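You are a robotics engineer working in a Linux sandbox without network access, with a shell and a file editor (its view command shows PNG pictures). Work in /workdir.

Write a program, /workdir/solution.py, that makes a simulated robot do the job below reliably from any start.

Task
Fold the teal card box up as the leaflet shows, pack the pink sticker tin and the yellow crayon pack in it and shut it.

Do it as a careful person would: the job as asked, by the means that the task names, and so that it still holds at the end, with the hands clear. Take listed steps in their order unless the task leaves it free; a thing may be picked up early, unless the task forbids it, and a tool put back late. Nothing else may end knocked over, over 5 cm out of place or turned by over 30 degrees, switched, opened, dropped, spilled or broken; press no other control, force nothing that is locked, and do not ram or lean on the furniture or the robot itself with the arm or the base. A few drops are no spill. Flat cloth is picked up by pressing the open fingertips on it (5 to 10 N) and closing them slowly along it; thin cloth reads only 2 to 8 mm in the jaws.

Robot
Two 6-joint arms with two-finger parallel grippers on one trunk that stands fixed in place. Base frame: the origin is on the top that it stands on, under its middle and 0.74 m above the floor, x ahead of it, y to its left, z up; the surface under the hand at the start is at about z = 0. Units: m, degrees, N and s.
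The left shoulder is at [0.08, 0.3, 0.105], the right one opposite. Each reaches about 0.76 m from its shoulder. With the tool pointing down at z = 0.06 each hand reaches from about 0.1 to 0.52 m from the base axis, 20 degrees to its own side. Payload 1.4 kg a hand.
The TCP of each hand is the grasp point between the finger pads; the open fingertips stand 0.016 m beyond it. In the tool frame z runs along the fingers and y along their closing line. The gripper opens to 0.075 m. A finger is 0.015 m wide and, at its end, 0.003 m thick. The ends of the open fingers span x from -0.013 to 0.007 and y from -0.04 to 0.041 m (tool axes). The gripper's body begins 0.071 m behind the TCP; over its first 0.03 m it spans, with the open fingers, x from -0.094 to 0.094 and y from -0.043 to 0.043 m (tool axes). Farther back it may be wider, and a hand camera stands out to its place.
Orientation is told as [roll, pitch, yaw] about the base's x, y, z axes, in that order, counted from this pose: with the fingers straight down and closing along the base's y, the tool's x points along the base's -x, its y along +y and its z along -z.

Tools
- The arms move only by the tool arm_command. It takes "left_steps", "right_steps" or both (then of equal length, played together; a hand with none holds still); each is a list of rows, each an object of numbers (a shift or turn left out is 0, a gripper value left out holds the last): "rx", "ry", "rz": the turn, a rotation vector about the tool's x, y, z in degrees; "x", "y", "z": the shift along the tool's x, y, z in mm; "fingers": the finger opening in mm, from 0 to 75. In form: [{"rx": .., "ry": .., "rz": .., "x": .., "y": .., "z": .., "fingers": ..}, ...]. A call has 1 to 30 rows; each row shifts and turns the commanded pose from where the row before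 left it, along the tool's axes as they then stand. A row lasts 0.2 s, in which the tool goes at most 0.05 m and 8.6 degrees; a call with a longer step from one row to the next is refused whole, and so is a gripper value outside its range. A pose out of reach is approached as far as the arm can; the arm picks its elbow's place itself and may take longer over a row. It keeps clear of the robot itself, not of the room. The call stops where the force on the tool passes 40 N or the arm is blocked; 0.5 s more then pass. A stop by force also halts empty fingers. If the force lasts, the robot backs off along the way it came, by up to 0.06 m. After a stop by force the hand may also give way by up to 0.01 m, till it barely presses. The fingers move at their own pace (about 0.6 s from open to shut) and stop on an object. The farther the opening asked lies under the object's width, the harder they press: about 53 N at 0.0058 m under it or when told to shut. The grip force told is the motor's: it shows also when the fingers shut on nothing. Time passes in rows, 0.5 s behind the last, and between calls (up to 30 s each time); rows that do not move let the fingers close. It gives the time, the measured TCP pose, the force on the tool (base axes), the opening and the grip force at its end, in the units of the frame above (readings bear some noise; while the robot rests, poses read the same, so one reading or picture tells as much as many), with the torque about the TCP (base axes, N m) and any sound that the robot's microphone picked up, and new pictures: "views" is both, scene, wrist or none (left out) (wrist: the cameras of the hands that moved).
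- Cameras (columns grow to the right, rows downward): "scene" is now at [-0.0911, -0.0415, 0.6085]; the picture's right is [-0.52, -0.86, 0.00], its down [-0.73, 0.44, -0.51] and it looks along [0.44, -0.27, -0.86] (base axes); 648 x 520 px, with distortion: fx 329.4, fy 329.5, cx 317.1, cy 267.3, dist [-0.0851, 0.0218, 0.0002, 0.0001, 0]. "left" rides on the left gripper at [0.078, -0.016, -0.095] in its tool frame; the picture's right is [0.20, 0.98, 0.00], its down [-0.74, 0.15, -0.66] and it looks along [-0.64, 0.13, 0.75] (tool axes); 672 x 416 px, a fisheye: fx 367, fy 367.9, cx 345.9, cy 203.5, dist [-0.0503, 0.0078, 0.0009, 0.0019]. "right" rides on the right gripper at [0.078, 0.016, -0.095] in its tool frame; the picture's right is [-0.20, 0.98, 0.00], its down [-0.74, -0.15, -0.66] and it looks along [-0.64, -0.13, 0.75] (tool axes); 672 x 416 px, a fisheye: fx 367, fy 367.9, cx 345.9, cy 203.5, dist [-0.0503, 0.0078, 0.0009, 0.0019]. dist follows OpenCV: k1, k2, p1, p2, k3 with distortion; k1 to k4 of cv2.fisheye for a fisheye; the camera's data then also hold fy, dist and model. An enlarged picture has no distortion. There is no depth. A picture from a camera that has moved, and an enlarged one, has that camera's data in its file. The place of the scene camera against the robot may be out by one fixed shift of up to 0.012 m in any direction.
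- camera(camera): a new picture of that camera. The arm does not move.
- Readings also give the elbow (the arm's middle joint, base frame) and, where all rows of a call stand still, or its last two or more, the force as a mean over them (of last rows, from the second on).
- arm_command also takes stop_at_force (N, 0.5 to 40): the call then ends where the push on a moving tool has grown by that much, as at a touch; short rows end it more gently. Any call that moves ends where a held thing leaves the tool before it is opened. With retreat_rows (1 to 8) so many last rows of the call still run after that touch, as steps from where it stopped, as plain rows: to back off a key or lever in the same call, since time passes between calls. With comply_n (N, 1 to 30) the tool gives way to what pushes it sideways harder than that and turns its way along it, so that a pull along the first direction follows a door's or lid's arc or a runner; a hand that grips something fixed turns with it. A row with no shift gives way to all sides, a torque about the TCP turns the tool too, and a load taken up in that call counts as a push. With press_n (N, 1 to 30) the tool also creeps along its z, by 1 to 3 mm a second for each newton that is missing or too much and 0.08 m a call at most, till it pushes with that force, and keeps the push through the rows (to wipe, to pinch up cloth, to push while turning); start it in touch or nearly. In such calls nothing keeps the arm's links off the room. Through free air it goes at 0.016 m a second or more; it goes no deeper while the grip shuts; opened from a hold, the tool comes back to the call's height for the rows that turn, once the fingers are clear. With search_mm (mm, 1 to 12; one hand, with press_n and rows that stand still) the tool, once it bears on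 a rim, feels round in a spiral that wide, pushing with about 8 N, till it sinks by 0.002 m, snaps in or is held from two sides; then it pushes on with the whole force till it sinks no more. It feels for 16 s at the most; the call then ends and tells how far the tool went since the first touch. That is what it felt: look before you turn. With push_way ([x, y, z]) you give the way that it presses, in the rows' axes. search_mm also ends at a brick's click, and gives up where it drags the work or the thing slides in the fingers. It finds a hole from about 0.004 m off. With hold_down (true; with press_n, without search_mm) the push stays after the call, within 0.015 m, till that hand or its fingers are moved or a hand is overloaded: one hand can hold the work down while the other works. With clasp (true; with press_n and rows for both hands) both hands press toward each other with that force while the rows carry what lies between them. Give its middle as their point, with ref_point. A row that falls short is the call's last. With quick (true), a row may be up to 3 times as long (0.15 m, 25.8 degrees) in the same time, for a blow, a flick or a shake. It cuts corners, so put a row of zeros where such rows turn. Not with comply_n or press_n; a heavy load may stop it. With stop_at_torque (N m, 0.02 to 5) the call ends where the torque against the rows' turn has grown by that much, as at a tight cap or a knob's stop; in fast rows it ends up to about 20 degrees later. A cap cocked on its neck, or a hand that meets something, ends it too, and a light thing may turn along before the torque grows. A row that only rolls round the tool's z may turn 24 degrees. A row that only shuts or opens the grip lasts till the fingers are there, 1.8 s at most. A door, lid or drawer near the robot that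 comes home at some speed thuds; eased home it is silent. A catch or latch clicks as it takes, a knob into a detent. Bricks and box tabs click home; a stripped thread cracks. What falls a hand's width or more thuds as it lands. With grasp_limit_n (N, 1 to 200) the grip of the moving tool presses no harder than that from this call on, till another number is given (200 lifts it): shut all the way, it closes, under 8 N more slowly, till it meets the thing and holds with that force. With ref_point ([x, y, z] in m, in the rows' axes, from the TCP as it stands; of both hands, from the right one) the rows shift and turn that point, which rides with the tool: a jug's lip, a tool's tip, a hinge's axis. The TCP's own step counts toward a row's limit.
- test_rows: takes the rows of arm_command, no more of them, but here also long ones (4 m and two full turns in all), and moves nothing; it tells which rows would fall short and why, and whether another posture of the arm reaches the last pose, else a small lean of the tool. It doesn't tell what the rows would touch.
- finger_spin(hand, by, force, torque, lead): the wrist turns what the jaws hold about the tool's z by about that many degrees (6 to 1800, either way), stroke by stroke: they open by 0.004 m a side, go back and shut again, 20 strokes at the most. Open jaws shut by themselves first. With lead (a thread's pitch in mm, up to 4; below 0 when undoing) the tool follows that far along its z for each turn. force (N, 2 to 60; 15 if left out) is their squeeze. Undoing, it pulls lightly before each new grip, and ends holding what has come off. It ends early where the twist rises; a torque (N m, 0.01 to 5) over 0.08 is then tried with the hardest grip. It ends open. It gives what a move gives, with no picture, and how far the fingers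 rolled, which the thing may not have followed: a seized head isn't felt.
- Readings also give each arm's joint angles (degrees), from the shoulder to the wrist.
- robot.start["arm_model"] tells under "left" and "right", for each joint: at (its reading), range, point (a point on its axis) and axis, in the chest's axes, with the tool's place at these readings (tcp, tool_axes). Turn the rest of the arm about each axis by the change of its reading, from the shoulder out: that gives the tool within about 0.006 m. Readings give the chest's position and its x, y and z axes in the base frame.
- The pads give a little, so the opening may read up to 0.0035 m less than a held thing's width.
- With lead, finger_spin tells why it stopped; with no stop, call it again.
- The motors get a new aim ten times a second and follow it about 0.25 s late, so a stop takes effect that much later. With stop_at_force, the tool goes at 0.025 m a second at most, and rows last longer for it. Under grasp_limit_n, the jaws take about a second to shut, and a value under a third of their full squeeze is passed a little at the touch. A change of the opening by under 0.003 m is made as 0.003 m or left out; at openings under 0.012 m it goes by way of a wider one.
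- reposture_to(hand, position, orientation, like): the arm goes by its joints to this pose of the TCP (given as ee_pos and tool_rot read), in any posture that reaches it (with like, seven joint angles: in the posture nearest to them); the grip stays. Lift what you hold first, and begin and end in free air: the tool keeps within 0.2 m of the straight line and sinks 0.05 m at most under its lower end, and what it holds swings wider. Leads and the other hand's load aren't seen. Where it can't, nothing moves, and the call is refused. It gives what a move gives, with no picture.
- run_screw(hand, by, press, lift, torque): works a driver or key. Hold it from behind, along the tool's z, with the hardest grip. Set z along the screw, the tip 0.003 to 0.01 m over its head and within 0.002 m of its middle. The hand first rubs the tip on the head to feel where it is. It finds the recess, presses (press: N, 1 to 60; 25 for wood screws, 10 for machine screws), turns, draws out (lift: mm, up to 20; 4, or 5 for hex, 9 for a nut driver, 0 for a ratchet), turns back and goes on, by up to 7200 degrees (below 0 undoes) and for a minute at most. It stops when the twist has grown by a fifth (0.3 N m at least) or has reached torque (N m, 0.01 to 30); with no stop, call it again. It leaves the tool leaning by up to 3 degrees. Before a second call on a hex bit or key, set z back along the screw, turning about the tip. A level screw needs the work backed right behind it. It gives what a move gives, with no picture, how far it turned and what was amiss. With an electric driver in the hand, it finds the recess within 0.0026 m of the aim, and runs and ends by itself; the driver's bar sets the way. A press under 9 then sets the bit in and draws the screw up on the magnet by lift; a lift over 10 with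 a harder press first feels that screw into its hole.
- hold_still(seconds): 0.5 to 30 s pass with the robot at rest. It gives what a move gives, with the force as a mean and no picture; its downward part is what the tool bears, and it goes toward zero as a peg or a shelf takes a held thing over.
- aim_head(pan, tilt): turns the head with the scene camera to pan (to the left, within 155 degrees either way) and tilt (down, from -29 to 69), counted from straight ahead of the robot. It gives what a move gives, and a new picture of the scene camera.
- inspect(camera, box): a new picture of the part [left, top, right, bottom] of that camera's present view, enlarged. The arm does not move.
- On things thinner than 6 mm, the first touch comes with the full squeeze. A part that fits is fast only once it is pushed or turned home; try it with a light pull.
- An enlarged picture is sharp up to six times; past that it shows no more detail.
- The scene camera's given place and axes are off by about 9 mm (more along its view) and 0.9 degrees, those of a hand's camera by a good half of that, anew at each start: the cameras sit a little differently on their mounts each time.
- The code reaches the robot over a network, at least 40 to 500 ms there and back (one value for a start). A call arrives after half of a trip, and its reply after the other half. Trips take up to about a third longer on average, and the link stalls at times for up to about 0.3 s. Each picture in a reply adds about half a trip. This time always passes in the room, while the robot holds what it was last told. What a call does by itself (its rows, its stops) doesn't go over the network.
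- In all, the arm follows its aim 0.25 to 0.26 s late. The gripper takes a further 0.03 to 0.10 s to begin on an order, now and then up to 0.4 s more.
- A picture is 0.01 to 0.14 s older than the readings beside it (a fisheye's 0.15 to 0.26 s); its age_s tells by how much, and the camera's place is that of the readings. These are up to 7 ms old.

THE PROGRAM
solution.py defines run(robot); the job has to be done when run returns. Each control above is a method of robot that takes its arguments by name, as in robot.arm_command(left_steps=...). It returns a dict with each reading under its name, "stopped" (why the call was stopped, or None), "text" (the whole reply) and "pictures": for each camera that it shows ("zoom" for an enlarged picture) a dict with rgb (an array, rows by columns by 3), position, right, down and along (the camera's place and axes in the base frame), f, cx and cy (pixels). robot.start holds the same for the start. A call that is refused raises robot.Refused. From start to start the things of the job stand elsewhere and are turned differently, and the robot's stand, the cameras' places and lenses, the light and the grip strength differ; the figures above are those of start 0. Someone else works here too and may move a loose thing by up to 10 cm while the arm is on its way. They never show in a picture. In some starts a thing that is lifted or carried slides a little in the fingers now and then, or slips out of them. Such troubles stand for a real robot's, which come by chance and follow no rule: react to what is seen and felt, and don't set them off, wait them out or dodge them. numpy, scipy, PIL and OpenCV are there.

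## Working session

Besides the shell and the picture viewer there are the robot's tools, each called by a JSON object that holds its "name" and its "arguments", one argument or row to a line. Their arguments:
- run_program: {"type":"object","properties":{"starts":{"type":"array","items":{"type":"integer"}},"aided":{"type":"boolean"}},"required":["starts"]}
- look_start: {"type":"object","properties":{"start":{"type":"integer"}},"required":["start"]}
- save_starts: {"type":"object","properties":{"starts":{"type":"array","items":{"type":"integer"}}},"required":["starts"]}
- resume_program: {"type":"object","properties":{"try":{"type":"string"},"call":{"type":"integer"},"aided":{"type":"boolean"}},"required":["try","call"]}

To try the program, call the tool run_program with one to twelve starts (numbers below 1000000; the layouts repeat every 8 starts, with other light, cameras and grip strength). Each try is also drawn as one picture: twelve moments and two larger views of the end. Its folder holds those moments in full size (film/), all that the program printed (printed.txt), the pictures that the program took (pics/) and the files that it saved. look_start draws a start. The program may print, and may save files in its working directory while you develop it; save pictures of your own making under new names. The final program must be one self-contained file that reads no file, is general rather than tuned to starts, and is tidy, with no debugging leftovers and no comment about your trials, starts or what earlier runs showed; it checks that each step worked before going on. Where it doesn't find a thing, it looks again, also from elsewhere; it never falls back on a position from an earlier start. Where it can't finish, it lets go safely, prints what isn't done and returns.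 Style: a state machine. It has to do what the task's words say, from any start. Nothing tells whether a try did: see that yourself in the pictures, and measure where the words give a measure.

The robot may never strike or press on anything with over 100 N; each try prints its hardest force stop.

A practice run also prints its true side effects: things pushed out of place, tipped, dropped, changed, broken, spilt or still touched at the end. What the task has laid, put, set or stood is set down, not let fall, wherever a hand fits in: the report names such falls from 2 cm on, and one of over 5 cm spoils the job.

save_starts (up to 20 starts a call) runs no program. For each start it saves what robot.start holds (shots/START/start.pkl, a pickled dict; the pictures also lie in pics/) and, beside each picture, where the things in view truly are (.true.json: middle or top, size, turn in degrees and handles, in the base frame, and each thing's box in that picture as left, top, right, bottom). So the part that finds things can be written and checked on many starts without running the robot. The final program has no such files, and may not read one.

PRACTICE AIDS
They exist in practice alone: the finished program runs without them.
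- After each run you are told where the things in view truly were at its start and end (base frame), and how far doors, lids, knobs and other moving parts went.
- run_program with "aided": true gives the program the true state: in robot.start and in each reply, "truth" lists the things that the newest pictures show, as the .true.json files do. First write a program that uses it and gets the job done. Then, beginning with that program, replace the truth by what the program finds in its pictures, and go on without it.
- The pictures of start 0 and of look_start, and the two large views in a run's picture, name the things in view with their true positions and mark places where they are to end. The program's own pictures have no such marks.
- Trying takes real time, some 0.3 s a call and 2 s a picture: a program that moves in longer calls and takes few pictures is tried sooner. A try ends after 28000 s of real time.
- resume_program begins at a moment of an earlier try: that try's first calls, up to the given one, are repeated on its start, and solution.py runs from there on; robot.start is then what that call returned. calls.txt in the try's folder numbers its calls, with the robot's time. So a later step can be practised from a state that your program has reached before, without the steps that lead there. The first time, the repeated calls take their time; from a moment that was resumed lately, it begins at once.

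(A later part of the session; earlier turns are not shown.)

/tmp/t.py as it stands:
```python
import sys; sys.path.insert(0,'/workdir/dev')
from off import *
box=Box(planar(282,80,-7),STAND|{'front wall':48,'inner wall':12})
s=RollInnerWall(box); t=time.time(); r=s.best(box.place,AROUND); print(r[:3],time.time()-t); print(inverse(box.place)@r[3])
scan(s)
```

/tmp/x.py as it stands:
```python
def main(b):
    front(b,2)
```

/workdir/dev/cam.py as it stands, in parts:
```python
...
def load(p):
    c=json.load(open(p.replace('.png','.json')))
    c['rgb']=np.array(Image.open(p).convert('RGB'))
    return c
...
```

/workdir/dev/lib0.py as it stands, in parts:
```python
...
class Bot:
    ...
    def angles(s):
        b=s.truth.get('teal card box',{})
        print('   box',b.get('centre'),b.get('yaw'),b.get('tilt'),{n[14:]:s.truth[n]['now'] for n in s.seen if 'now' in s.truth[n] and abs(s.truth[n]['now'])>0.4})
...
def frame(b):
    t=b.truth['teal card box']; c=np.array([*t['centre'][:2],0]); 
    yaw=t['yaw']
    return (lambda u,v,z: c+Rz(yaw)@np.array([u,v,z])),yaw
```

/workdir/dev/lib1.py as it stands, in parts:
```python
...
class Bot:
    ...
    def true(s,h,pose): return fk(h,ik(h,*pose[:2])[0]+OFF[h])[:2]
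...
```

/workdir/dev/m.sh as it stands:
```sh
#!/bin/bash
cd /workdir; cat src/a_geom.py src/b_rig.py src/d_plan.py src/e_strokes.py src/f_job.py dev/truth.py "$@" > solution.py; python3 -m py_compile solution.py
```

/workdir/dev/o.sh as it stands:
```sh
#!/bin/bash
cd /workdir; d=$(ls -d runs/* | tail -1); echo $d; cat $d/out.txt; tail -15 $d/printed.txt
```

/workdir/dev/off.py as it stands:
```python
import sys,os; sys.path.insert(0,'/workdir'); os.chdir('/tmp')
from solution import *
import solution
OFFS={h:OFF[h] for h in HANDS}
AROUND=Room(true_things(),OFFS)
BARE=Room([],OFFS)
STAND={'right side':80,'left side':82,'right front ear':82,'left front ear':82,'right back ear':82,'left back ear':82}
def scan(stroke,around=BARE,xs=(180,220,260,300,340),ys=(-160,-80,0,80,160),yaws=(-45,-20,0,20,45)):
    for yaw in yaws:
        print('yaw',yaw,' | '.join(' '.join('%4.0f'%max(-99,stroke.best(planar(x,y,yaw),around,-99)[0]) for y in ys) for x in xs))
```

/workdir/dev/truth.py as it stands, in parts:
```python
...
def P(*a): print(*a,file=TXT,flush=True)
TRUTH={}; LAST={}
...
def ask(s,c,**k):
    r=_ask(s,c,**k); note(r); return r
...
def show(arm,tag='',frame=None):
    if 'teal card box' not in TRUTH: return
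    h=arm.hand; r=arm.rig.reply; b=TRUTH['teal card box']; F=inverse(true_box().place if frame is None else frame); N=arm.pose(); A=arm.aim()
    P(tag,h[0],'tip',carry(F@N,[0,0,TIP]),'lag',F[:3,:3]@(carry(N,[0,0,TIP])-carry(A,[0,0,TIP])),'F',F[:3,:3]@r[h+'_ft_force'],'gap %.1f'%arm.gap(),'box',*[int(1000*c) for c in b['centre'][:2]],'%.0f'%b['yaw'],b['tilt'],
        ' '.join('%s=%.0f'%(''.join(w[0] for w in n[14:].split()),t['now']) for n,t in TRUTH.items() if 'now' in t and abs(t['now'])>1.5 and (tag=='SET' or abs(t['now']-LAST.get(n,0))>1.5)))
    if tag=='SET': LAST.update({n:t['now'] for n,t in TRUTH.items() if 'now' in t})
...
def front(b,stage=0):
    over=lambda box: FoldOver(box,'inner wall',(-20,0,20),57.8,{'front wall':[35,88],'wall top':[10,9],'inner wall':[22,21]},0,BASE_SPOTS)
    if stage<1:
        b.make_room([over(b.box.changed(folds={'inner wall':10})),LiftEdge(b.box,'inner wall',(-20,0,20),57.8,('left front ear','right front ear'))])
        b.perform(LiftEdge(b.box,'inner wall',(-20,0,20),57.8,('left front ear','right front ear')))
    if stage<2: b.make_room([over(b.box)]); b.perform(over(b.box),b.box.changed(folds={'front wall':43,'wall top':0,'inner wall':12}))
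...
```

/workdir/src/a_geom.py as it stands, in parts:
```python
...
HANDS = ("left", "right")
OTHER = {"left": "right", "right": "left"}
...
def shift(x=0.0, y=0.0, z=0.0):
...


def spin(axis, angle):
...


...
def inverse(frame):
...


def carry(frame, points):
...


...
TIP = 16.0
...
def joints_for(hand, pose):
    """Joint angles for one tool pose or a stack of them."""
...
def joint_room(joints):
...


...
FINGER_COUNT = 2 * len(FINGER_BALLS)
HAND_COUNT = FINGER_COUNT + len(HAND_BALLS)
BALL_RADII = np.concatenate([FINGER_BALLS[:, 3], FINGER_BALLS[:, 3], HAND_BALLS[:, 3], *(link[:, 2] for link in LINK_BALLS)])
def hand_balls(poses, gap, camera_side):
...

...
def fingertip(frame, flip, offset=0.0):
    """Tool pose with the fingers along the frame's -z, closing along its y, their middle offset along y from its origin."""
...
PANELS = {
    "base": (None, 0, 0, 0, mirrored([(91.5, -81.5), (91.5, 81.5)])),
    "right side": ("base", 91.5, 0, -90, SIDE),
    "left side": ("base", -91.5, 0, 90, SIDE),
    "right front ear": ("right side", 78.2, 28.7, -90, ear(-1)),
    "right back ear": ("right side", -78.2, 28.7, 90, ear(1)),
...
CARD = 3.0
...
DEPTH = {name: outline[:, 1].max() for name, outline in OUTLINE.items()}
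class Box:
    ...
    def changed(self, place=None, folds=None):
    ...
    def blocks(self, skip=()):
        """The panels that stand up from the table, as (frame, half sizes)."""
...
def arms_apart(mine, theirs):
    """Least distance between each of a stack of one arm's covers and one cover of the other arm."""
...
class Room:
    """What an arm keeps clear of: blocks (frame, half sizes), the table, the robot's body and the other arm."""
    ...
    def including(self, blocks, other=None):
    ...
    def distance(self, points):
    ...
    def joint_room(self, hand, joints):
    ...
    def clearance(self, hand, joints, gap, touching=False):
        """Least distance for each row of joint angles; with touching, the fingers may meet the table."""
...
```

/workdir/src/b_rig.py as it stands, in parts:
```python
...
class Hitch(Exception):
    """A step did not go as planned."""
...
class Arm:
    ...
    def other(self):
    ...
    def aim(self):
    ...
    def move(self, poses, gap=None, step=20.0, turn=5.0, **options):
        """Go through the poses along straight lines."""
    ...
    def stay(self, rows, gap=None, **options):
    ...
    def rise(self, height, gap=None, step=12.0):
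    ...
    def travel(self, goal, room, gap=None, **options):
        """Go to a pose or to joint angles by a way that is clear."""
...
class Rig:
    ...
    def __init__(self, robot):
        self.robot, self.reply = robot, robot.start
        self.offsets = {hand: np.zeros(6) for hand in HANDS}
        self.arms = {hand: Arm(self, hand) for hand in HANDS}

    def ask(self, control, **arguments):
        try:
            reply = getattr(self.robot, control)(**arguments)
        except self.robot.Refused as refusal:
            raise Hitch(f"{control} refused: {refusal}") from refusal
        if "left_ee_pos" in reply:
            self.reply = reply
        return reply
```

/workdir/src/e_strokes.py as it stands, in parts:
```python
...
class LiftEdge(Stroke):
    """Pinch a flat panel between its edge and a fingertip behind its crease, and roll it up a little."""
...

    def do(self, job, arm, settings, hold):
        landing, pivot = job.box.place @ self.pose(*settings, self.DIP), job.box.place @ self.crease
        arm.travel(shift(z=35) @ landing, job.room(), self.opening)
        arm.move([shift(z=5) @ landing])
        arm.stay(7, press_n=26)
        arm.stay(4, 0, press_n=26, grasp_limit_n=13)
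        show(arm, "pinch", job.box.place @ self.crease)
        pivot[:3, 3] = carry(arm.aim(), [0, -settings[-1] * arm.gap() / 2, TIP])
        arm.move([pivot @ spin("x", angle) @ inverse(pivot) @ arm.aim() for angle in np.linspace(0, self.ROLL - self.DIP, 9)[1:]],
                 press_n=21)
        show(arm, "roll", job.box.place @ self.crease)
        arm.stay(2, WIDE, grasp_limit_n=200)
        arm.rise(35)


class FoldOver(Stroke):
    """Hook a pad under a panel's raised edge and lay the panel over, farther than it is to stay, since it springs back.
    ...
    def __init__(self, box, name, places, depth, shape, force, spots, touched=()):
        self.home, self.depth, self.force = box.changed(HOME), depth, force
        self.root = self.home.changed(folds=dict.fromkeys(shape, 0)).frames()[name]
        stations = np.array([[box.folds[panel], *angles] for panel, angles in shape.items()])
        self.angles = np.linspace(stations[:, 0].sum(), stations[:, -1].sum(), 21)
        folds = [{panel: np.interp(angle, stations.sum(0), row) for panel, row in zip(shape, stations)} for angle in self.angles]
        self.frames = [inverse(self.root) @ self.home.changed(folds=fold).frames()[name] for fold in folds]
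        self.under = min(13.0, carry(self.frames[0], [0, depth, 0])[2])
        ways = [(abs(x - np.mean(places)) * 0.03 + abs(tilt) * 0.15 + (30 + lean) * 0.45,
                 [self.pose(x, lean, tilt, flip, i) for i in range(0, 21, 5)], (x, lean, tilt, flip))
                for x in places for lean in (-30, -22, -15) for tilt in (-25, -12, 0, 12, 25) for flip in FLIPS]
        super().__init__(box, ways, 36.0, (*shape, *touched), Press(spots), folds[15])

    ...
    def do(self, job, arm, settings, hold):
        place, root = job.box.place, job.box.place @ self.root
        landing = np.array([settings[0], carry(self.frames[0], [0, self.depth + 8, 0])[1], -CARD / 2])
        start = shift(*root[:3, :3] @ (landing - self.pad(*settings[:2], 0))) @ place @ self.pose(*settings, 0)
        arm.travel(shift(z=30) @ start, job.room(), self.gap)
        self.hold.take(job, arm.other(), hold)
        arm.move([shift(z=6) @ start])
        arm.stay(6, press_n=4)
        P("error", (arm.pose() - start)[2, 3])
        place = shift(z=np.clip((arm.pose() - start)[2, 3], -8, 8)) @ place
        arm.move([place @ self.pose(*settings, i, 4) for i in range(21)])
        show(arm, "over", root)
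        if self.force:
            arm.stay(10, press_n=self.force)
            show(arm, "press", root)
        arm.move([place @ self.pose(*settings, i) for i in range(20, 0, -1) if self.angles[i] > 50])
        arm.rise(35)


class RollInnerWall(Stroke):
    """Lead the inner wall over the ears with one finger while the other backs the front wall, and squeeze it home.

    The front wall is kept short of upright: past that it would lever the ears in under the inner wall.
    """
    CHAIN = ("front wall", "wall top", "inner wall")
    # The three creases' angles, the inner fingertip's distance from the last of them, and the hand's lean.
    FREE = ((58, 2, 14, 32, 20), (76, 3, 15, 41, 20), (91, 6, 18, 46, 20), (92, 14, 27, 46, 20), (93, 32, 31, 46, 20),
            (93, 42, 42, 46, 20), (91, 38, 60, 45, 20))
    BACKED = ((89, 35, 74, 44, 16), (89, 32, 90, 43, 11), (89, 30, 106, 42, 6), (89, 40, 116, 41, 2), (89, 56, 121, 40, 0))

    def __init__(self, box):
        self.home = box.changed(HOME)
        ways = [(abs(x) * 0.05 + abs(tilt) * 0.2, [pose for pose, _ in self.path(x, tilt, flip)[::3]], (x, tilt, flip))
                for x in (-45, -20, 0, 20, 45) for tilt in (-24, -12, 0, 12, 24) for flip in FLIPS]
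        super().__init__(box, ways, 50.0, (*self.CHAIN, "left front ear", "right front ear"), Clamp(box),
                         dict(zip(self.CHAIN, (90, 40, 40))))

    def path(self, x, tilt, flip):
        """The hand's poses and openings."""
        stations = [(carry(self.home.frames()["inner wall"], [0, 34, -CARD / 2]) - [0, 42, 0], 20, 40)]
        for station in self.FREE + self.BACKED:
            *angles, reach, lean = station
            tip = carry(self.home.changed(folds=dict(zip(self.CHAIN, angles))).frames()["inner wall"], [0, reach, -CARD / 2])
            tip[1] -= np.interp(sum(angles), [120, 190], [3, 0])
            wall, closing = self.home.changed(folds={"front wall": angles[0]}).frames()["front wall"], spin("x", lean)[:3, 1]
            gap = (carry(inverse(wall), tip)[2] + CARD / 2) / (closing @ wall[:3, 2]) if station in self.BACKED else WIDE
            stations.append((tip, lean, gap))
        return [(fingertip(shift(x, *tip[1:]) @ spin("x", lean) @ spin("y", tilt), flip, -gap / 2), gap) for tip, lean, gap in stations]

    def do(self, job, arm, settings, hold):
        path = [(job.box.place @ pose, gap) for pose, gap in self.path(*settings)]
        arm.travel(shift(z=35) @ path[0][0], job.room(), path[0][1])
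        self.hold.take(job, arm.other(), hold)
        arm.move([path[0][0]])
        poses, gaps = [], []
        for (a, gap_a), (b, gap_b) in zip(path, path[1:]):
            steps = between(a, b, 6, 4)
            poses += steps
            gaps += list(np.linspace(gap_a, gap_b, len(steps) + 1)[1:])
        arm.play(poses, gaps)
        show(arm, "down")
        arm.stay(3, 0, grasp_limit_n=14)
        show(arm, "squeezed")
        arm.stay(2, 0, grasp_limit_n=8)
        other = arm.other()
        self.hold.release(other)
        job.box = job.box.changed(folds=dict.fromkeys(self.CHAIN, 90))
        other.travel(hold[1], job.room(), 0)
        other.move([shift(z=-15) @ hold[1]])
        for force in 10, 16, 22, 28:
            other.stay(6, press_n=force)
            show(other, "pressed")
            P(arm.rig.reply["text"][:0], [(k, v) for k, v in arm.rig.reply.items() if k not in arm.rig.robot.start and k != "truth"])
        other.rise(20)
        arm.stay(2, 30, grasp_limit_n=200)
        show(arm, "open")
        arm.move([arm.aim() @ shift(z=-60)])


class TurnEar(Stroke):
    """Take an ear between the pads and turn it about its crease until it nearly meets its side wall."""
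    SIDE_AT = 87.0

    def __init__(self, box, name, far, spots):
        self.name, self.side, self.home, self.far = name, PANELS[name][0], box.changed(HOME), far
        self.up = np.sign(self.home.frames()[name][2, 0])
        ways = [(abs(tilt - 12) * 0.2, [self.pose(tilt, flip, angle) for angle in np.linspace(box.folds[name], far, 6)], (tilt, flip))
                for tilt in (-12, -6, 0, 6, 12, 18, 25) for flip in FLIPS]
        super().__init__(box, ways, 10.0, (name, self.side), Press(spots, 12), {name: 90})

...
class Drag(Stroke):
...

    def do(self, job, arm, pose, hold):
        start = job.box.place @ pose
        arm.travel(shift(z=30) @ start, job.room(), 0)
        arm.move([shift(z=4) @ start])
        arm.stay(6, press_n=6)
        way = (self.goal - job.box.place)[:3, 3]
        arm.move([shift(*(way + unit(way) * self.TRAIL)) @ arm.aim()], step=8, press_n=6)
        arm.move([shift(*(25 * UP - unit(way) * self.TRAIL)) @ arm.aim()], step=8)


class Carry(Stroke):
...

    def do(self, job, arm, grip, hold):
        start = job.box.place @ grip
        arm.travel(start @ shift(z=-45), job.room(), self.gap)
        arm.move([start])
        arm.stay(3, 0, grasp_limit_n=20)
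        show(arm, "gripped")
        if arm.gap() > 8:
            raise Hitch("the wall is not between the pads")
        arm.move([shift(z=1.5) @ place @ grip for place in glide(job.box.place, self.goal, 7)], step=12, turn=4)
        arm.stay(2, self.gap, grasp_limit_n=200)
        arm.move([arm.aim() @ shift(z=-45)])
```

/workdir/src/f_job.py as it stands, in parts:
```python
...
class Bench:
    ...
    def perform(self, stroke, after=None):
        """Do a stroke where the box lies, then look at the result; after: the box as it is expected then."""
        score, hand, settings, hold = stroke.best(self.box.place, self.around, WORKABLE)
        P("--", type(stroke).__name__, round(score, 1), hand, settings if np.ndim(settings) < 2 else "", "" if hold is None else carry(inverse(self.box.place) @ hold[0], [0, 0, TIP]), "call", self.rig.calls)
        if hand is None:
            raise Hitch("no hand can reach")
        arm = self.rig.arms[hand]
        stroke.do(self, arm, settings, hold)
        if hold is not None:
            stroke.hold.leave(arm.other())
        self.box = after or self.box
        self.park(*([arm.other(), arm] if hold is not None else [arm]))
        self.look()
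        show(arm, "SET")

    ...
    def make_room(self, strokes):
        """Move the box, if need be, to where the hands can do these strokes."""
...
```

```bash
cd /workdir; cat > src/d_plan.py <<'E'


# ---------------------------------------------------------------- choosing how to do a stroke

GOOD_ENOUGH, WORKABLE = 6.0, -12.0
HOME = np.eye(4)
FLIPS = (1, -1)


def worth(clearance):
    return np.interp(clearance, [-100, 0, 6, 20], [-500, -40, 8, 20])


def holds_at(spots, height=CARD, yaws=range(0, 360, 30)):
    """Ways to press shut fingertips on the spots (x, y, cost)."""
    slants = ((14, 0, 0), (0, 0, 1.5), (27, 0, 2.5), (14, 16, 2), (14, -16, 2))
    return [(cost + extra, fingertip(shift(x, y, height) @ spin("z", yaw) @ spin("x", lean) @ spin("y", -tilt), 1))
            for x, y, cost in spots for yaw in yaws for tilt, lean, extra in slants]


def grips_on(box, walls, places=(-40, 0, 40)):
    """Ways to take one of these standing walls between the pads, from above."""
    frames = box.changed(HOME).frames()
    return [(abs(x) * 0.04 + abs(tilt) * 0.15, fingertip(frames[wall] @ shift(x, 32, 0) @ spin("x", -90) @ spin("y", tilt), flip))
            for wall in walls for x in places for tilt in (-25, -12, 0, 12, 25) for flip in FLIPS]


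class Hold:
    """A way for the second hand to help. gap: its opening; touched: panels it may meet; span: how many of the
    working hand's last key poses it is there for."""
    gap, touched, span = 0.0, (), None

    def __init__(self, options):
        self.costs, self.poses = map(np.array, zip(*options))

    def weed(self, blocks, working):
        """Drop the options that are in the way of the box or of the working hand, wherever the box lies."""
        holding = hand_balls(self.poses, self.gap, 0)
        clear = (Room(blocks, None).distance(holding) - BALL_RADII[:HAND_COUNT]).min(1)
        apart = np.linalg.norm(holding[:, FINGER_COUNT:, None] - working, axis=-1).min((1, 2))
        kept = np.argsort(self.costs - worth(clear) - 0.1 * np.minimum(apart, 130))[:260]
        self.costs, self.poses = self.costs[kept], self.poses[kept]


class Press(Hold):
    """Hold the box with shut fingertips pressed on its flat parts."""

    def __init__(self, spots, force=18):
        super().__init__(holds_at(spots))
        self.force = force

    def take(self, job, arm, pose):
        arm.travel(shift(z=30) @ pose, job.room(), 0)
        arm.move([shift(z=5) @ pose])
        arm.stay(7, press_n=self.force, hold_down=True)
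        show(arm, "hold")

    def leave(self, arm):
        arm.rise(25, step=8)


class Clamp(Hold):
    """Hold the box by a side wall, upright, so that the front wall comes to a stop against it."""
    gap, touched = 30.0, ("right side", "left side")

    def __init__(self, box):
        super().__init__(grips_on(box.changed(folds=dict.fromkeys(self.touched, 92)), self.touched, (-45, -20, 0, 20, 45)))

    def take(self, job, arm, pose):
        arm.travel(pose @ shift(z=-45), job.room(), 40)
        arm.move([shift(z=2) @ pose])
        arm.stay(3, 0, grasp_limit_n=200)
        if arm.gap() > 8:
            raise Hitch("the side is not between the pads")
        arm.stay(5, press_n=12, hold_down=True)
        show(arm, "hold")

    def leave(self, arm):
        arm.stay(2, self.gap)
        arm.move([arm.aim() @ shift(z=-50)])


class Seat(Hold):
    """Press on the top of the double front wall, which drives its tabs into their slots."""
    touched, span = ("front wall", "wall top", "inner wall"), 1

    def __init__(self):
        super().__init__(holds_at([(x, -76, abs(x) * 0.01) for x in (-75, -50, 50, 75)], 83, (60, 90, 120, 240, 270, 300)))

    def take(self, job, arm, pose):
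        arm.travel(pose, job.room(), 0)
        arm.move([shift(z=-15) @ pose])
        for force in 10, 16, 22, 28:
            arm.stay(6, press_n=force)
            show(arm, "pressed")
            P([(k, v) for k, v in arm.rig.reply.items() if k not in arm.rig.robot.start and k != "truth"])

    def leave(self, arm):
        arm.rise(30, step=8)


class Stroke:
    """Work on the box by one hand, while the other may help. Poses are in the box's frame.

    ways: (cost, key poses, settings); gap: the fingers' opening; touched: panels that the working hand may meet;
    holds: what the other hand does, in turn; folds: the creases' angles at the stroke's far end.
    """

    def __init__(self, box, ways, gap, touched, holds=(), folds=None):
        self.box, self.gap, self.touched, self.holds, self.folds = box, gap, touched, holds, folds
        ways = sorted(ways, key=lambda way: way[0])
        self.costs, self.poses = np.array([way[0] for way in ways]), np.array([way[1] for way in ways])
        self.settings = [way[2] for way in ways]
        for hold in holds:
            working = hand_balls(self.poses[:2], gap, 0)[:, :, FINGER_COUNT:-3].mean(0).reshape(-1, 3)
            hold.weed(self.in_the_way(hold, box.changed(HOME)), working)

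    def in_the_way(self, hold, box):
        return box.blocks(hold.touched) + box.changed(folds=self.folds).blocks(set(PANELS) - set(self.touched) | set(hold.touched))

    @staticmethod
    def ranked(room, hand, poses, costs, gap, most):
        """Clearances, indices and joint angles of the reachable ones among the pose lists, the best first."""
        joints = joints_for(hand, poses)
        chosen = np.flatnonzero(room.joint_room(hand, joints).min(1) > 0.5)[:most]
        if not len(chosen):
            return [], [], []
        clear = room.clearance(hand, joints[chosen].reshape(-1, 6), gap, True).reshape(len(chosen), -1).min(1)
        order = np.argsort(costs[chosen] - worth(clear))
        return clear[order], chosen[order], joints[chosen[order]]

    def best(self, place, around, least=-np.inf):
        """(score, working hand, settings, the other hand's poses) with the box at that place; no hand if none beats least."""
        box, best = self.box.changed(place), (least, None, None, None)
        room = around.including(box.blocks(self.touched))
        for hand in HANDS:
            helps = None
            for clear, index, joints in list(zip(*self.ranked(room, hand, place @ self.poses, self.costs, self.gap, 100)))[:24]:
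                cost, poses = self.costs[index], []
                if worth(clear) - cost <= best[0]:
                    break
                if helps is None:
                    helps = [self.helps(hold, OTHER[hand], box, around) for hold in self.holds]
                if None in helps:
                    break
                working = room.covers(hand, joints[::-1], self.gap).astype(np.float32)
                for hold, (clears, chosen, covers) in zip(self.holds, helps):
                    clears, costs = np.minimum(clears, clear), cost + hold.costs[chosen]
                    for cover in working[:hold.span]:
                        hopeful = worth(clears) - costs > best[0]
                        if hopeful.any():
                            clears[hopeful] = np.minimum(clears[hopeful], arms_apart(covers[hopeful], cover))
                    pick = (worth(clears) - costs).argmax()
                    clear, cost, poses = clears[pick], costs[pick], poses + [place @ hold.poses[chosen[pick]]]
                if worth(clear) - cost > best[0]:
                    best = (worth(clear) - cost, hand, self.settings[index], poses)
        return best

    def helps(self, hold, hand, box, around):
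        """Clearances, indices and covers of the hold's options that this hand can reach, or None."""
        room = around.including(self.in_the_way(hold, box))
        clear, chosen, joints = self.ranked(room, hand, (box.place @ hold.poses)[:, None], hold.costs, hold.gap, 130)
        return (clear, chosen, room.covers(hand, joints[:, 0], hold.gap).astype(np.float32)) if len(chosen) else None
E
python3 - <<'E'
s=open('src/e_strokes.py').read()
s=s.replace("Press(spots), folds[15]","[Press(spots)], folds[15]").replace("Press(spots, 12), {name","[Press(spots, 12)], {name").replace("Clamp(box),\n","[Clamp(box), Seat()],\n")
s=s.replace("self.hold.take(job, arm.other(), hold)","self.holds[0].take(job, arm.other(), holds[0])")
s=s.replace("settings, hold):","settings, holds):").replace("pose, hold):","pose, holds):").replace("grip, hold):","grip, holds):")
a=s.index('        other = arm.other()\n        self.hold.release'); b=s.index('        arm.stay(2, 30, grasp_limit_n=200)')
s=s[:a]+'''        self.holds[0].leave(arm.other())
        job.box = job.box.changed(folds=dict.fromkeys(self.CHAIN, 90))
        self.holds[1].take(job, arm.other(), holds[1])
'''+s[b:]
open('src/e_strokes.py','w').write(s)
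s=open('src/f_job.py').read()
s=s.replace("score, hand, settings, hold =","score, hand, settings, holds =").replace('"" if hold is None else carry(inverse(self.box.place) @ hold[0], [0, 0, TIP])','[carry(inverse(self.box.place) @ hold, [0, 0, TIP]) for hold in holds or ()]')
s=s.replace("settings, hold)\n        if hold is not None:\n            stroke.hold.leave","settings, holds)\n        if holds:\n            stroke.holds[-1].leave").replace("if hold is not None else [arm]","if holds else [arm]")
open('src/f_job.py','w').write(s)
E
dev/m.sh /tmp/x.py; python3 /tmp/t.py
```

```text
(np.float64(11.399999999999999), 'right', (-45, -24, 1)) 0.05371403694152832
[[[ -0.   -1.    0.   89.8]
  [ -1.    0.    0.   20. ]
  [ -0.   -0.   -1.   49.5]
  [  0.    0.    0.    1. ]]

 [[ -0.5  -0.9   0.1  73.1]
  [ -0.8   0.5   0.2 -79.4]
  [ -0.2   0.   -1.   98.5]
  [  0.    0.    0.    1. ]]]
yaw -45  -99  -99  -99   -0  -99 |  -99  -99  -85   10   -5 |  -99  -99   -4   10   10 |  -99  -10    3   10   10 |  -10  -10    3   -2   -1
yaw -20  -99  -99  -41  -65  -14 |  -93  -99  -13    3   -0 |  -83  -14  -13   12    4 |  -75  -14    7    8   10 |  -81  -14    2   10    4
yaw 0  -99  -58  -13  -47    1 |  -99  -41   -2    3   12 |  -99  -75    2    9   12 |  -99  -82    6    9   11 |  -99  -99    6    9   11
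yaw 20  -99  -99  -54   -1    3 |  -99  -57   -0    9    9 |  -99  -54    7    7    9 |  -99  -59    7    7    9 |  -99  -99  -20    7    8
yaw 45  -99  -99    7    3    1 |  -99  -39    7    7    4 |  -74    7    7    7    7 |  -99    7    7    7    7 |  -99  -58    7    7    7
```

{"name": "resume_program", "arguments": {
  "try": "031_start6",
  "call": 292,
  "aided": true
}}

```text
start 6: the program ran to its end; ended at 669 s after 30 calls; force stops 0; side effects: none; picture: runs/039_start6/film.png
truly, at the start (base frame, m): teal card box middle [0.214, -0.122, 0.002], turned 1.0 degrees; pink sticker tin middle [0.169, -0.439, 0.009], turned 30.0 degrees; teal card box inside top [0.214, -0.12, 0.003], turned 1.0 degrees; yellow crayon pack middle [0.328, -0.404, 0.008], turned 32.0 degrees; teal card box right lid wing middle [0.321, 0.099, 0.002], turned to 0.0 degrees (shut 90.0, open 0.0); teal card box lid flap middle [0.211, 0.196, 0.002], turned to 0.0 degrees (shut 90.0, open 0.0); teal card box lid middle [0.212, 0.095, 0.002], turned to 0.0 degrees (shut 90.0, open 0.0); teal card box right back ear middle [0.334, -0.013, 0.002], turned to 0.0 degrees (shut 90.0, open 0.0); card box leaflet middle [0.515, -0.027, 0.133], turned -98.0 degrees; teal card box left lid wing middle [0.102, 0.097, 0.002], turned to 0.0 degrees (shut 90.0, open 0.0); teal card box back wall middle [0.213, -0.011, 0.002], turned to -0.0 degrees (shut 90.0, open 0.0); teal card box inner wall middle [0.216, -0.297, 0.002], turned to -0.0 degrees (shut 90.0, open 0.0); teal card box wall top middle [0.216, -0.265, 0.002], turned to -0.0 degrees (shut 90.0, open 0.0); teal card box left front ear middle [0.095, -0.231, 0.002], turned to -0.0 degrees (shut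 90.0, open 0.0); teal card box right side middle [0.335, -0.12, 0.002], turned to -0.0 degrees (shut 90.0, open 0.0); teal card box front wall middle [0.215, -0.232, 0.002], turned to -0.0 degrees (shut 90.0, open 0.0)
truly, at the end (base frame, m): teal card box middle [0.287, 0.079, 0.002], turned -8.0 degrees; pink sticker tin middle [0.169, -0.439, 0.009], turned 30.0 degrees; teal card box inside top [0.287, 0.081, 0.003], turned -8.0 degrees; yellow crayon pack middle [0.328, -0.404, 0.008], turned 32.0 degrees; teal card box lid flap middle [0.329, 0.394, 0.002], turned to 0.0 degrees (shut 90.0, open 0.0); teal card box left lid wing middle [0.208, 0.312, 0.002], turned to 0.2 degrees (shut 90.0, open 0.0); teal card box lid middle [0.316, 0.294, 0.002], turned to -0.0 degrees (shut 90.0, open 0.0); teal card box left back ear middle [0.233, 0.17, 0.033], turned to 81.5 degrees (shut 90.0, open 0.0); teal card box back wall middle [0.302, 0.189, 0.002], turned to 0.0 degrees (shut 90.0, open 0.0); teal card box right lid wing middle [0.425, 0.283, 0.002], turned to 0.3 degrees (shut 90.0, open 0.0); teal card box right back ear middle [0.364, 0.151, 0.035], turned to 84.0 degrees (shut 90.0, open 0.0); teal card box left side middle [0.194, 0.092, 0.031], turned to 84.2 degrees (shut 90.0, open 0.0); teal card box wall top middle [0.272, -0.037, 0.051], turned to 36.3 degrees (shut 90.0, open 0.0); teal card box right side middle [0.382, 0.067, 0.03], turned to 81.1 degrees (shut 90.0, open 0.0); teal card box inner wall middle [0.275, -0.01, 0.063], turned to 73.4 degrees (shut 90.0, open 0.0); teal card box front wall middle [0.274, -0.019, 0.024], turned to 51.7 degrees (shut 90.0, open 0.0)
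truly, parts that move: teal card box right lid wing turns from 90 (shut) to 0 (open) degrees: 0 at the start, 0 to 0.3 on the way, 0.3 at the end; teal card box lid flap turns from 90 (shut) to 0 (open) degrees: 0 at the start, 0 to 0 on the way, 0 at the end; teal card box lid turns from 90 (shut) to 0 (open) degrees: 0 at the start, -0.1 to 0.2 on the way, -0 at the end; teal card box right back ear turns from 90 (shut) to 0 (open) degrees: 0 at the start, 0 to 84 on the way, 84 at the end; teal card box left lid wing turns from 90 (shut) to 0 (open) degrees: 0 at the start, 0 to 0.2 on the way, 0.2 at the end; teal card box back wall turns from 90 (shut) to 0 (open) degrees: -0 at the start, -0.8 to 0.1 on the way, 0 at the end; teal card box inner wall turns from 90 (shut) to 0 (open) degrees: -0 at the start, -0 to 122.6 on the way, 73.4 at the end; teal card box wall top turns from 90 (shut) to 0 (open) degrees: -0 at the start, -0 to 70 on the way, 36.3 at the end
```

```bash
cd /workdir; dev/o.sh | cut -c1-220 | grep -v '^  *[~^]*$' | head -60
```

```text
runs/039_start6
SET l tip [-80.5 317.4 239.1] lag [0. 0. 0.] F [ 0.3  0.2 -0.8] gap 0.0 box 282 80 -7 0 lbe=82 rbe=84 ls=82 iw=12 rs=78 fw=48
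-- RollInnerWall 11.4 right (-45, -24, 1) [array([90.4, 20. , 33.5]), array([ 75., -76.,  83.])] call 1
hold l tip [81.9 19.7 35.3] lag [-2.5  0.4  0. ] F [-1.6  0.8 12.7] gap 2.0 box 288 80 -7 0 rs=91 fw=46 lfe=82 rfe=88
down r tip [-48.8 -72.2  35.8] lag [ 0.8  7.3 12.2] F [-3.3 -2.9 28.5] gap 30.6 box 288 80 -8 0 iw=110 wt=22 rs=92 fw=90 lfe=90 rfe=90
squeezed r tip [-48.5 -73.2  34.4] lag [ 1.   6.4 10.8] F [-3.6 -2.6 25.7] gap 28.9 box 288 80 -8 0 ls=84 iw=108 wt=29 rs=92 fw=89 lfe=90 rfe=90
pressed l tip [ 70.9 -74.7  63.6] lag [-0.3 -0.3 -0.1] F [1.  0.1 8.7] gap 0.0 box 287 79 -8 0 ls=87 iw=122 wt=43 rs=87 fw=90 lfe=90 rfe=90
[('left_mean force', [0.68, -0.74, 7.94]), ('right_mean force', [-0.12, -0.94, 1.87]), ("left joints allow a turn about the tool's z of", [70.0, -170.0])]
pressed l tip [ 70.8 -74.7  62.4] lag [-0.3 -0.3 -0.1] F [-0.6  0.5 16.1] gap 0.0 box 287 79 -8 0 ls=87 iw=122 wt=46 rs=87 fw=90 lfe=90 rfe=90
[('left_mean force', [0.22, 0.11, 15.73]), ('right_mean force', [0.56, 0.28, 1.16]), ("left joints allow a turn about the tool's z of", [70.0, -170.0])]
pressed l tip [ 70.6 -74.6  60.9] lag [-0.5 -0.3 -0.1] F [-1.   2.3 22.8] gap 0.0 box 287 79 -8 0 ls=88 iw=121 wt=49 rs=88 fw=90 lfe=90 rfe=90
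[('left_mean force', [-1.5, 1.98, 20.62]), ('right_mean force', [0.48, -0.09, 0.71]), ("left joints allow a turn about the tool's z of", [70.0, -170.0])]
pressed l tip [ 69.2 -71.9  56.8] lag [-1.9  2.3 -0. ] F [-2.2  1.9 26.1] gap 0.0 box 287 79 -8 0 ls=88 iw=110 wt=70 rs=88 fw=90 lfe=90 rfe=90
[('left_mean force', [-1.67, 2.62, 25.59]), ('right_mean force', [0.63, -0.2, 0.59]), ("left joints allow a turn about the tool's z of", [70.0, -170.0])]
open r tip [-48.3 -78.4  23.5] lag [ 0.4 -0.  -0.1] F [-0.7 -1.3 -0.2] gap 29.9 box 287 79 -8 0 ls=88 iw=109 wt=70 rs=88 fw=90 lfe=90 rfe=90
SET r tip [  21.  -485.3  238.2] lag [-0.4 -0.2 -0.3] F [ 0.4 -0.5 -0.4] gap 29.9 box 287 79 -8 0 lbe=82 rbe=84 ls=84 iw=73 wt=36 rs=81 fw=52 lfe=83 rfe=82
```

```bash
cd /workdir; tail -22 runs/039_start6/calls.txt | cut -c1-150; sed -n '/def show/,/^def zoom/p' dev/truth.py | head -3; python3 - <<'E'
import json
t=json.load(open('/workdir/shots/6/pics/000_scene.true.json')) if False else None
E
ls shots/6 shots/6/pics
```

```text
301 622.1 s arm_command
302 628.6 s arm_command
303 631.6 s arm_command
304 632.7 s arm_command
305 633.7 s arm_command
306 635.5 s arm_command
307 636.8 s arm_command
308 637.5 s reposture_to
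309 644.7 s arm_command
310 646.5 s arm_command
311 647.2 s arm_command
312 648.9 s arm_command
313 650.9 s arm_command
314 652.6 s arm_command
315 654.5 s arm_command
316 655.6 s arm_command
317 656.8 s arm_command
318 658.1 s arm_command
319 658.8 s reposture_to
320 663.4 s arm_command
321 669.4 s arm_command
322 669.4 s camera
def show(arm,tag='',frame=None):
    if 'teal card box' not in TRUTH: return
    h=arm.hand; r=arm.rig.reply; b=TRUTH['teal card box']; F=inverse(true_box().place if frame is None else frame); N=arm.pose(); A=arm.aim()
shots/6:
pics
start.pkl

shots/6/pics:
000_left.json
000_left.png
000_left.true.json
000_right.json
000_right.png
000_right.true.json
000_scene.json
000_scene.png
000_scene.true.json
```

```bash
cd /workdir; cat >> dev/truth.py <<'E'
def fine(b,tag):
    r=b.rig.reply
    P(tag,' '.join('%s=%.1f'%(''.join(w[0] for w in n[14:].split()),t['now']) for n,t in TRUTH.items() if 'now' in t and abs(t['now'])>1.5),'FL',r['left_ft_force'],'FR',r['right_ft_force'],'gap %.1f %.1f'%(r['left_finger_gap']*1e3,r['right_finger_gap']*1e3),[l for l in r['text'].split('\n') if 'ound' in l or 'click' in l])
E
cat > /tmp/x.py <<'E'
def main(b):
    L,R=b.rig.arms['left'],b.rig.arms['right']; F=b.box.place
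    fine(b,'start')
    for f in 10,18,24,28,28,30,30:
        L.stay(6,press_n=f,hold_down=True); fine(b,'press %d'%f)
    b.rig.ask('camera',camera='left'); b.rig.ask('camera',camera='right')
    for d in -4,-4,8,4,-4:
        R.move([shift(*F[:3,1]*d)@R.aim()]); fine(b,'pull %d'%d)
    R.stay(3,0,grasp_limit_n=40); fine(b,'squeeze')
    L.stay(6,press_n=30,hold_down=True); fine(b,'press')
    R.stay(3,30); fine(b,'open')
    L.stay(6,press_n=30,hold_down=True); fine(b,'press')
    b.rig.ask('camera',camera='left'); b.rig.ask('camera',camera='right')
    L.rise(20); fine(b,'up')
E
dev/m.sh /tmp/x.py
```

```text
(no output)
```

{"name": "resume_program", "arguments": {
  "try": "039_start6",
  "call": 311,
  "aided": true
}}

```text
start 6: the program ran to its end; ended at 671 s after 22 calls; force stops 0; side effects: mail box roll is still touched; picture: runs/040_start6/film.png
truly, at the start (base frame, m): teal card box middle [0.214, -0.122, 0.002], turned 1.0 degrees; pink sticker tin middle [0.169, -0.439, 0.009], turned 30.0 degrees; teal card box inside top [0.214, -0.12, 0.003], turned 1.0 degrees; yellow crayon pack middle [0.328, -0.404, 0.008], turned 32.0 degrees; teal card box right lid wing middle [0.321, 0.099, 0.002], turned to 0.0 degrees (shut 90.0, open 0.0); teal card box lid flap middle [0.211, 0.196, 0.002], turned to 0.0 degrees (shut 90.0, open 0.0); teal card box lid middle [0.212, 0.095, 0.002], turned to 0.0 degrees (shut 90.0, open 0.0); teal card box right back ear middle [0.334, -0.013, 0.002], turned to 0.0 degrees (shut 90.0, open 0.0); card box leaflet middle [0.515, -0.027, 0.133], turned -98.0 degrees; teal card box left lid wing middle [0.102, 0.097, 0.002], turned to 0.0 degrees (shut 90.0, open 0.0); teal card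 box back wall middle [0.213, -0.011, 0.002], turned to -0.0 degrees (shut 90.0, open 0.0); teal card box inner wall middle [0.216, -0.297, 0.002], turned to -0.0 degrees (shut 90.0, open 0.0); teal card box wall top middle [0.216, -0.265, 0.002], turned to -0.0 degrees (shut 90.0, open 0.0); teal card box left front ear middle [0.095, -0.231, 0.002], turned to -0.0 degrees (shut 90.0, open 0.0); teal card box right side middle [0.335, -0.12, 0.002], turned to -0.0 degrees (shut 90.0, open 0.0); teal card box front wall middle [0.215, -0.232, 0.002], turned to -0.0 degrees (shut 90.0, open 0.0)
truly, at the end (base frame, m): teal card box middle [0.287, 0.079, 0.002], turned -8.0 degrees; pink sticker tin middle [0.169, -0.439, 0.009], turned 30.0 degrees; teal card box inside top [0.288, 0.08, 0.003], turned -8.0 degrees; yellow crayon pack middle [0.328, -0.404, 0.008], turned 32.0 degrees; teal card box left front ear middle [0.215, 0.009, 0.031], turned to 89.6 degrees (shut 90.0, open 0.0); teal card box right front ear middle [0.339, -0.008, 0.031], turned to 89.6 degrees (shut 90.0, open 0.0); teal card box inner wall middle [0.277, 0.004, 0.031], turned to 88.9 degrees (shut 90.0, open 0.0); teal card box front wall middle [0.276, -0.003, 0.031], turned to 89.6 degrees (shut 90.0, open 0.0); teal card box wall top middle [0.277, 0.001, 0.059], turned to 91.2 degrees (shut 90.0, open 0.0); teal card box left side middle [0.197, 0.091, 0.031], turned to 89.4 degrees (shut 90.0, open 0.0); teal card box right side middle [0.378, 0.066, 0.031], turned to 89.4 degrees (shut 90.0, open 0.0); card box leaflet middle [0.515, -0.027, 0.133], turned -98.0 degrees; teal card box left back ear middle [0.236, 0.169, 0.031], turned to 81.5 degrees (shut 90.0, open 0.0); teal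 card box right back ear middle [0.36, 0.151, 0.031], turned to 84.0 degrees (shut 90.0, open 0.0); teal card box back wall middle [0.302, 0.188, 0.002], turned to -0.1 degrees (shut 90.0, open 0.0); teal card box lid middle [0.317, 0.293, 0.002], turned to 0.1 degrees (shut 90.0, open 0.0)
truly, parts that move: teal card box right lid wing turns from 90 (shut) to 0 (open) degrees: 0 at the start, 0 to 0.3 on the way, 0.3 at the end; teal card box lid flap turns from 90 (shut) to 0 (open) degrees: 0 at the start, 0 to 0 on the way, 0 at the end; teal card box lid turns from 90 (shut) to 0 (open) degrees: 0 at the start, -0.3 to 0.1 on the way, 0.1 at the end; teal card box right back ear turns from 90 (shut) to 0 (open) degrees: 0 at the start, 0 to 84 on the way, 84 at the end; teal card box left lid wing turns from 90 (shut) to 0 (open) degrees: 0 at the start, 0 to 0.2 on the way, 0.2 at the end; teal card box back wall turns from 90 (shut) to 0 (open) degrees: -0 at the start, -1.4 to 0.1 on the way, -0.1 at the end; teal card box inner wall turns from 90 (shut) to 0 (open) degrees: -0 at the start, -0 to 122.6 on the way, 88.9 at the end; teal card box wall top turns from 90 (shut) to 0 (open) degrees: -0 at the start, -0 to 91.4 on the way, 91.2 at the end
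```

```bash
cd /workdir; dev/o.sh | cut -c1-220 | grep -v '^  *[~^]*$' | head -60; ls runs/040*/pics
```

```text
runs/040_start6
SET l tip [ 71.8 -74.4  68.9] lag [0. 0. 0.] F [ 2.3 -1.4  0.5] gap 0.0 box 287 79 -8 0 lfe=90 iw=123 rfe=90 fw=90 wt=43 ls=87 rs=87 lbe=82 rbe=84
start lfe=89.9 iw=122.6 rfe=89.9 fw=90.4 wt=43.1 ls=87.3 rs=87.3 lbe=81.5 rbe=84.0 FL [2.1, -1.7, 0.5] FR [0.4, -1.3, 1.6] gap 0.0 17.7 []
press 10 lfe=89.9 iw=122.4 rfe=89.9 fw=90.4 wt=43.5 ls=87.4 rs=87.4 lbe=81.5 rbe=84.0 FL [0.2, -0.6, 10.0] FR [-0.4, -1.7, 1.9] gap 0.0 17.7 []
press 18 lfe=89.9 iw=122.0 rfe=89.9 fw=90.3 wt=46.0 ls=87.4 rs=87.4 lbe=81.5 rbe=84.0 FL [0.5, 1.7, 20.2] FR [-0.7, -3.2, 0.1] gap 0.0 16.3 []
press 24 lfe=89.9 iw=120.6 rfe=89.9 fw=90.3 wt=52.3 ls=87.6 rs=87.6 lbe=81.5 rbe=84.0 FL [-1.2, 1.9, 22.3] FR [1.4, 0.5, 1.7] gap 0.0 13.3 []
press 28 lfe=89.9 iw=109.2 rfe=89.9 fw=90.0 wt=70.8 ls=88.4 rs=88.4 lbe=81.5 rbe=84.0 FL [-1.2, 2.3, 25.6] FR [0.6, -3.2, -1.0] gap 0.0 9.5 []
SOUND heard click, click
press 28 lfe=89.9 iw=100.0 rfe=89.9 fw=90.0 wt=80.4 ls=88.8 rs=88.8 lbe=81.5 rbe=84.0 FL [-0.9, 2.8, 27.1] FR [0.1, -1.7, 0.6] gap 0.0 9.5 ['heard: click, click']
press 30 lfe=89.9 iw=99.7 rfe=89.9 fw=90.0 wt=80.6 ls=88.8 rs=88.8 lbe=81.5 rbe=84.0 FL [-0.9, 2.0, 31.2] FR [0.9, -2.2, 0.5] gap 0.0 9.5 []
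press 30 lfe=89.9 iw=99.3 rfe=89.9 fw=90.0 wt=81.1 ls=88.9 rs=88.9 lbe=81.5 rbe=84.0 FL [-2.5, 2.7, 30.8] FR [-0.2, -1.7, 0.2] gap 0.0 9.5 []
pull -4 lfe=89.6 iw=98.6 rfe=89.6 fw=90.0 wt=81.7 ls=88.9 rs=88.9 lbe=81.5 rbe=84.0 FL [-2.2, 2.2, 30.8] FR [2.1, 2.0, 1.4] gap 0.0 9.5 []
pull -4 lfe=89.6 iw=98.1 rfe=89.6 fw=90.0 wt=82.3 ls=88.9 rs=88.9 lbe=81.5 rbe=84.0 FL [-2.5, 2.7, 31.8] FR [1.5, 3.3, 1.3] gap 0.0 9.5 []
pull 8 lfe=89.6 iw=96.9 rfe=89.6 fw=90.0 wt=83.5 ls=88.9 rs=88.9 lbe=81.5 rbe=84.0 FL [-3.1, 3.7, 30.1] FR [-1.2, -3.7, 0.0] gap 0.0 9.5 []
pull 4 lfe=89.6 iw=96.1 rfe=89.6 fw=90.0 wt=84.4 ls=89.0 rs=89.0 lbe=81.5 rbe=84.0 FL [-3.2, 2.8, 29.7] FR [0.3, -4.1, 0.5] gap 0.0 9.5 []
pull -4 lfe=89.7 iw=95.8 rfe=89.7 fw=90.0 wt=84.6 ls=89.0 rs=89.0 lbe=81.5 rbe=84.0 FL [-2.6, 3.9, 29.7] FR [1.0, 0.7, 0.4] gap 0.0 9.5 []
squeeze lfe=89.6 iw=95.8 rfe=89.6 fw=90.0 wt=84.7 ls=89.0 rs=89.0 lbe=81.5 rbe=84.0 FL [-3.3, 3.5, 30.6] FR [0.7, 0.6, 1.1] gap 0.0 8.8 []
press lfe=89.6 iw=95.8 rfe=89.6 fw=90.0 wt=84.7 ls=89.0 rs=89.0 lbe=81.5 rbe=84.0 FL [-2.7, 3.8, 30.6] FR [1.6, 0.6, 0.9] gap 0.0 8.8 []
open lfe=89.7 iw=90.7 rfe=89.7 fw=90.1 wt=89.8 ls=89.2 rs=89.2 lbe=81.5 rbe=84.0 FL [-3.5, 2.8, 29.2] FR [-0.8, -0.2, -0.6] gap 0.0 29.9 []
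press lfe=89.6 iw=89.2 rfe=89.6 fw=90.0 wt=91.3 ls=89.3 rs=89.3 lbe=81.5 rbe=84.0 FL [-2.0, 2.2, 31.0] FR [0.0, -1.9, -0.1] gap 0.0 29.9 []
up lfe=89.6 iw=88.9 rfe=89.6 fw=89.6 wt=91.2 ls=89.4 rs=89.4 lbe=81.5 rbe=84.0 FL [-2.4, 2.1, 6.7] FR [-0.7, -0.5, 1.2] gap 0.0 29.9 []
368_scene.json
368_scene.png
376_left.json
376_left.png
377_right.json
377_right.png
387_left.json
387_left.png
388_right.json
388_right.png
```

```bash
cd /workdir; python3 - <<'E'
s=open('src/d_plan.py').read()
a=s.index('        for force in 10, 16, 22, 28:'); b=s.index('    def leave(self, arm):\n        arm.rise(30')
s=s[:a]+'''        self.push(arm)

    @staticmethod
    def push(arm):
        arm.stay(10, press_n=30, hold_down=True)
        show(arm, "pressed")

'''+s[b:]
open('src/d_plan.py','w').write(s)
s=open('src/b_rig.py').read()
s=s.replace("        self.robot, self.reply = robot, robot.start\n","        self.robot, self.reply, self.clicks = robot, robot.start, 0\n")
s=s.replace('''            self.reply = reply
''','''            self.reply = reply
        self.clicks += str(reply.get("heard")).count("click")
''')
open('src/b_rig.py','w').write(s)
s=open('src/e_strokes.py').read()
s=s.replace("BACKED = ((89, 35, 74, 44, 16), (89, 32, 90, 43, 11), (89, 30, 106, 42, 6), (89, 40, 116, 41, 2), (89, 56, 121, 40, 0))","BACKED = ((89, 35, 74, 43, 16), (89, 32, 90, 40, 11), (89, 30, 106, 37, 6), (89, 40, 116, 35, 2), (89, 56, 121, 34, 0))")
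s=s.replace('[0, 34, -CARD / 2]) - [0, 42, 0], 20, 40)]','[0, 34, -42]), 20, 40)]')
s=s.replace('''            *angles, reach, lean = station
''','''            *angles, reach, lean = station
            if station in self.FREE:
                angles[1:] = np.maximum(angles[1:], [self.home.folds[name] for name in self.CHAIN[1:]])
''')
a=s.index('        self.holds[0].leave(arm.other())'); b=s.index('class TurnEar')
s=s[:a]+'''        clamp, seat = self.holds
        clamp.leave(arm.other())
        job.box, clicks = job.box.changed(folds=dict.fromkeys(self.CHAIN, 90)), job.rig.clicks
        seat.take(job, arm.other(), holds[1])
        for _ in range(2):
            if job.rig.clicks == clicks:
                seat.push(arm.other())
        arm.stay(2, 30, grasp_limit_n=200)
        seat.push(arm.other())
        arm.move([arm.aim() @ shift(z=-60)])


'''+s[b:]
open('src/e_strokes.py','w').write(s)
E
cat >> dev/truth.py <<'E'
def lid_spots(n):
    if n=='lid flap': return [(u,140+y,abs(u)*0.02+c) for u in(-45,0,45) for y,c in((35,1),(50,0),(65,1))]
    s=1 if n.startswith('right') else -1
    return [(-s*u,140+y,c) for u in(0,35,60) for y,c in((40,1),(80,0),(120,0))]
def lidpart(b,n):
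    pl={'right lid wing':(-30,-18,-5),'left lid wing':(5,18,30),'lid flap':(-30,0,30)}[n]
    over=lambda box: FoldOver(box,n,pl,DEPTH[n],{n:[165]},10,lid_spots(n))
    b.make_room([over(b.box.changed(folds={n:10})),LiftEdge(b.box,n,pl,DEPTH[n])])
    b.perform(LiftEdge(b.box,n,pl,DEPTH[n]))
    b.perform(over(b.box),b.box.changed(folds={n:88}))
E
cat > /tmp/x.py <<'E'
def main(b):
    front(b,2)
    for n in 'right lid wing','left lid wing','lid flap': lidpart(b,n)
E
dev/m.sh /tmp/x.py
```

```text
(no output)
```

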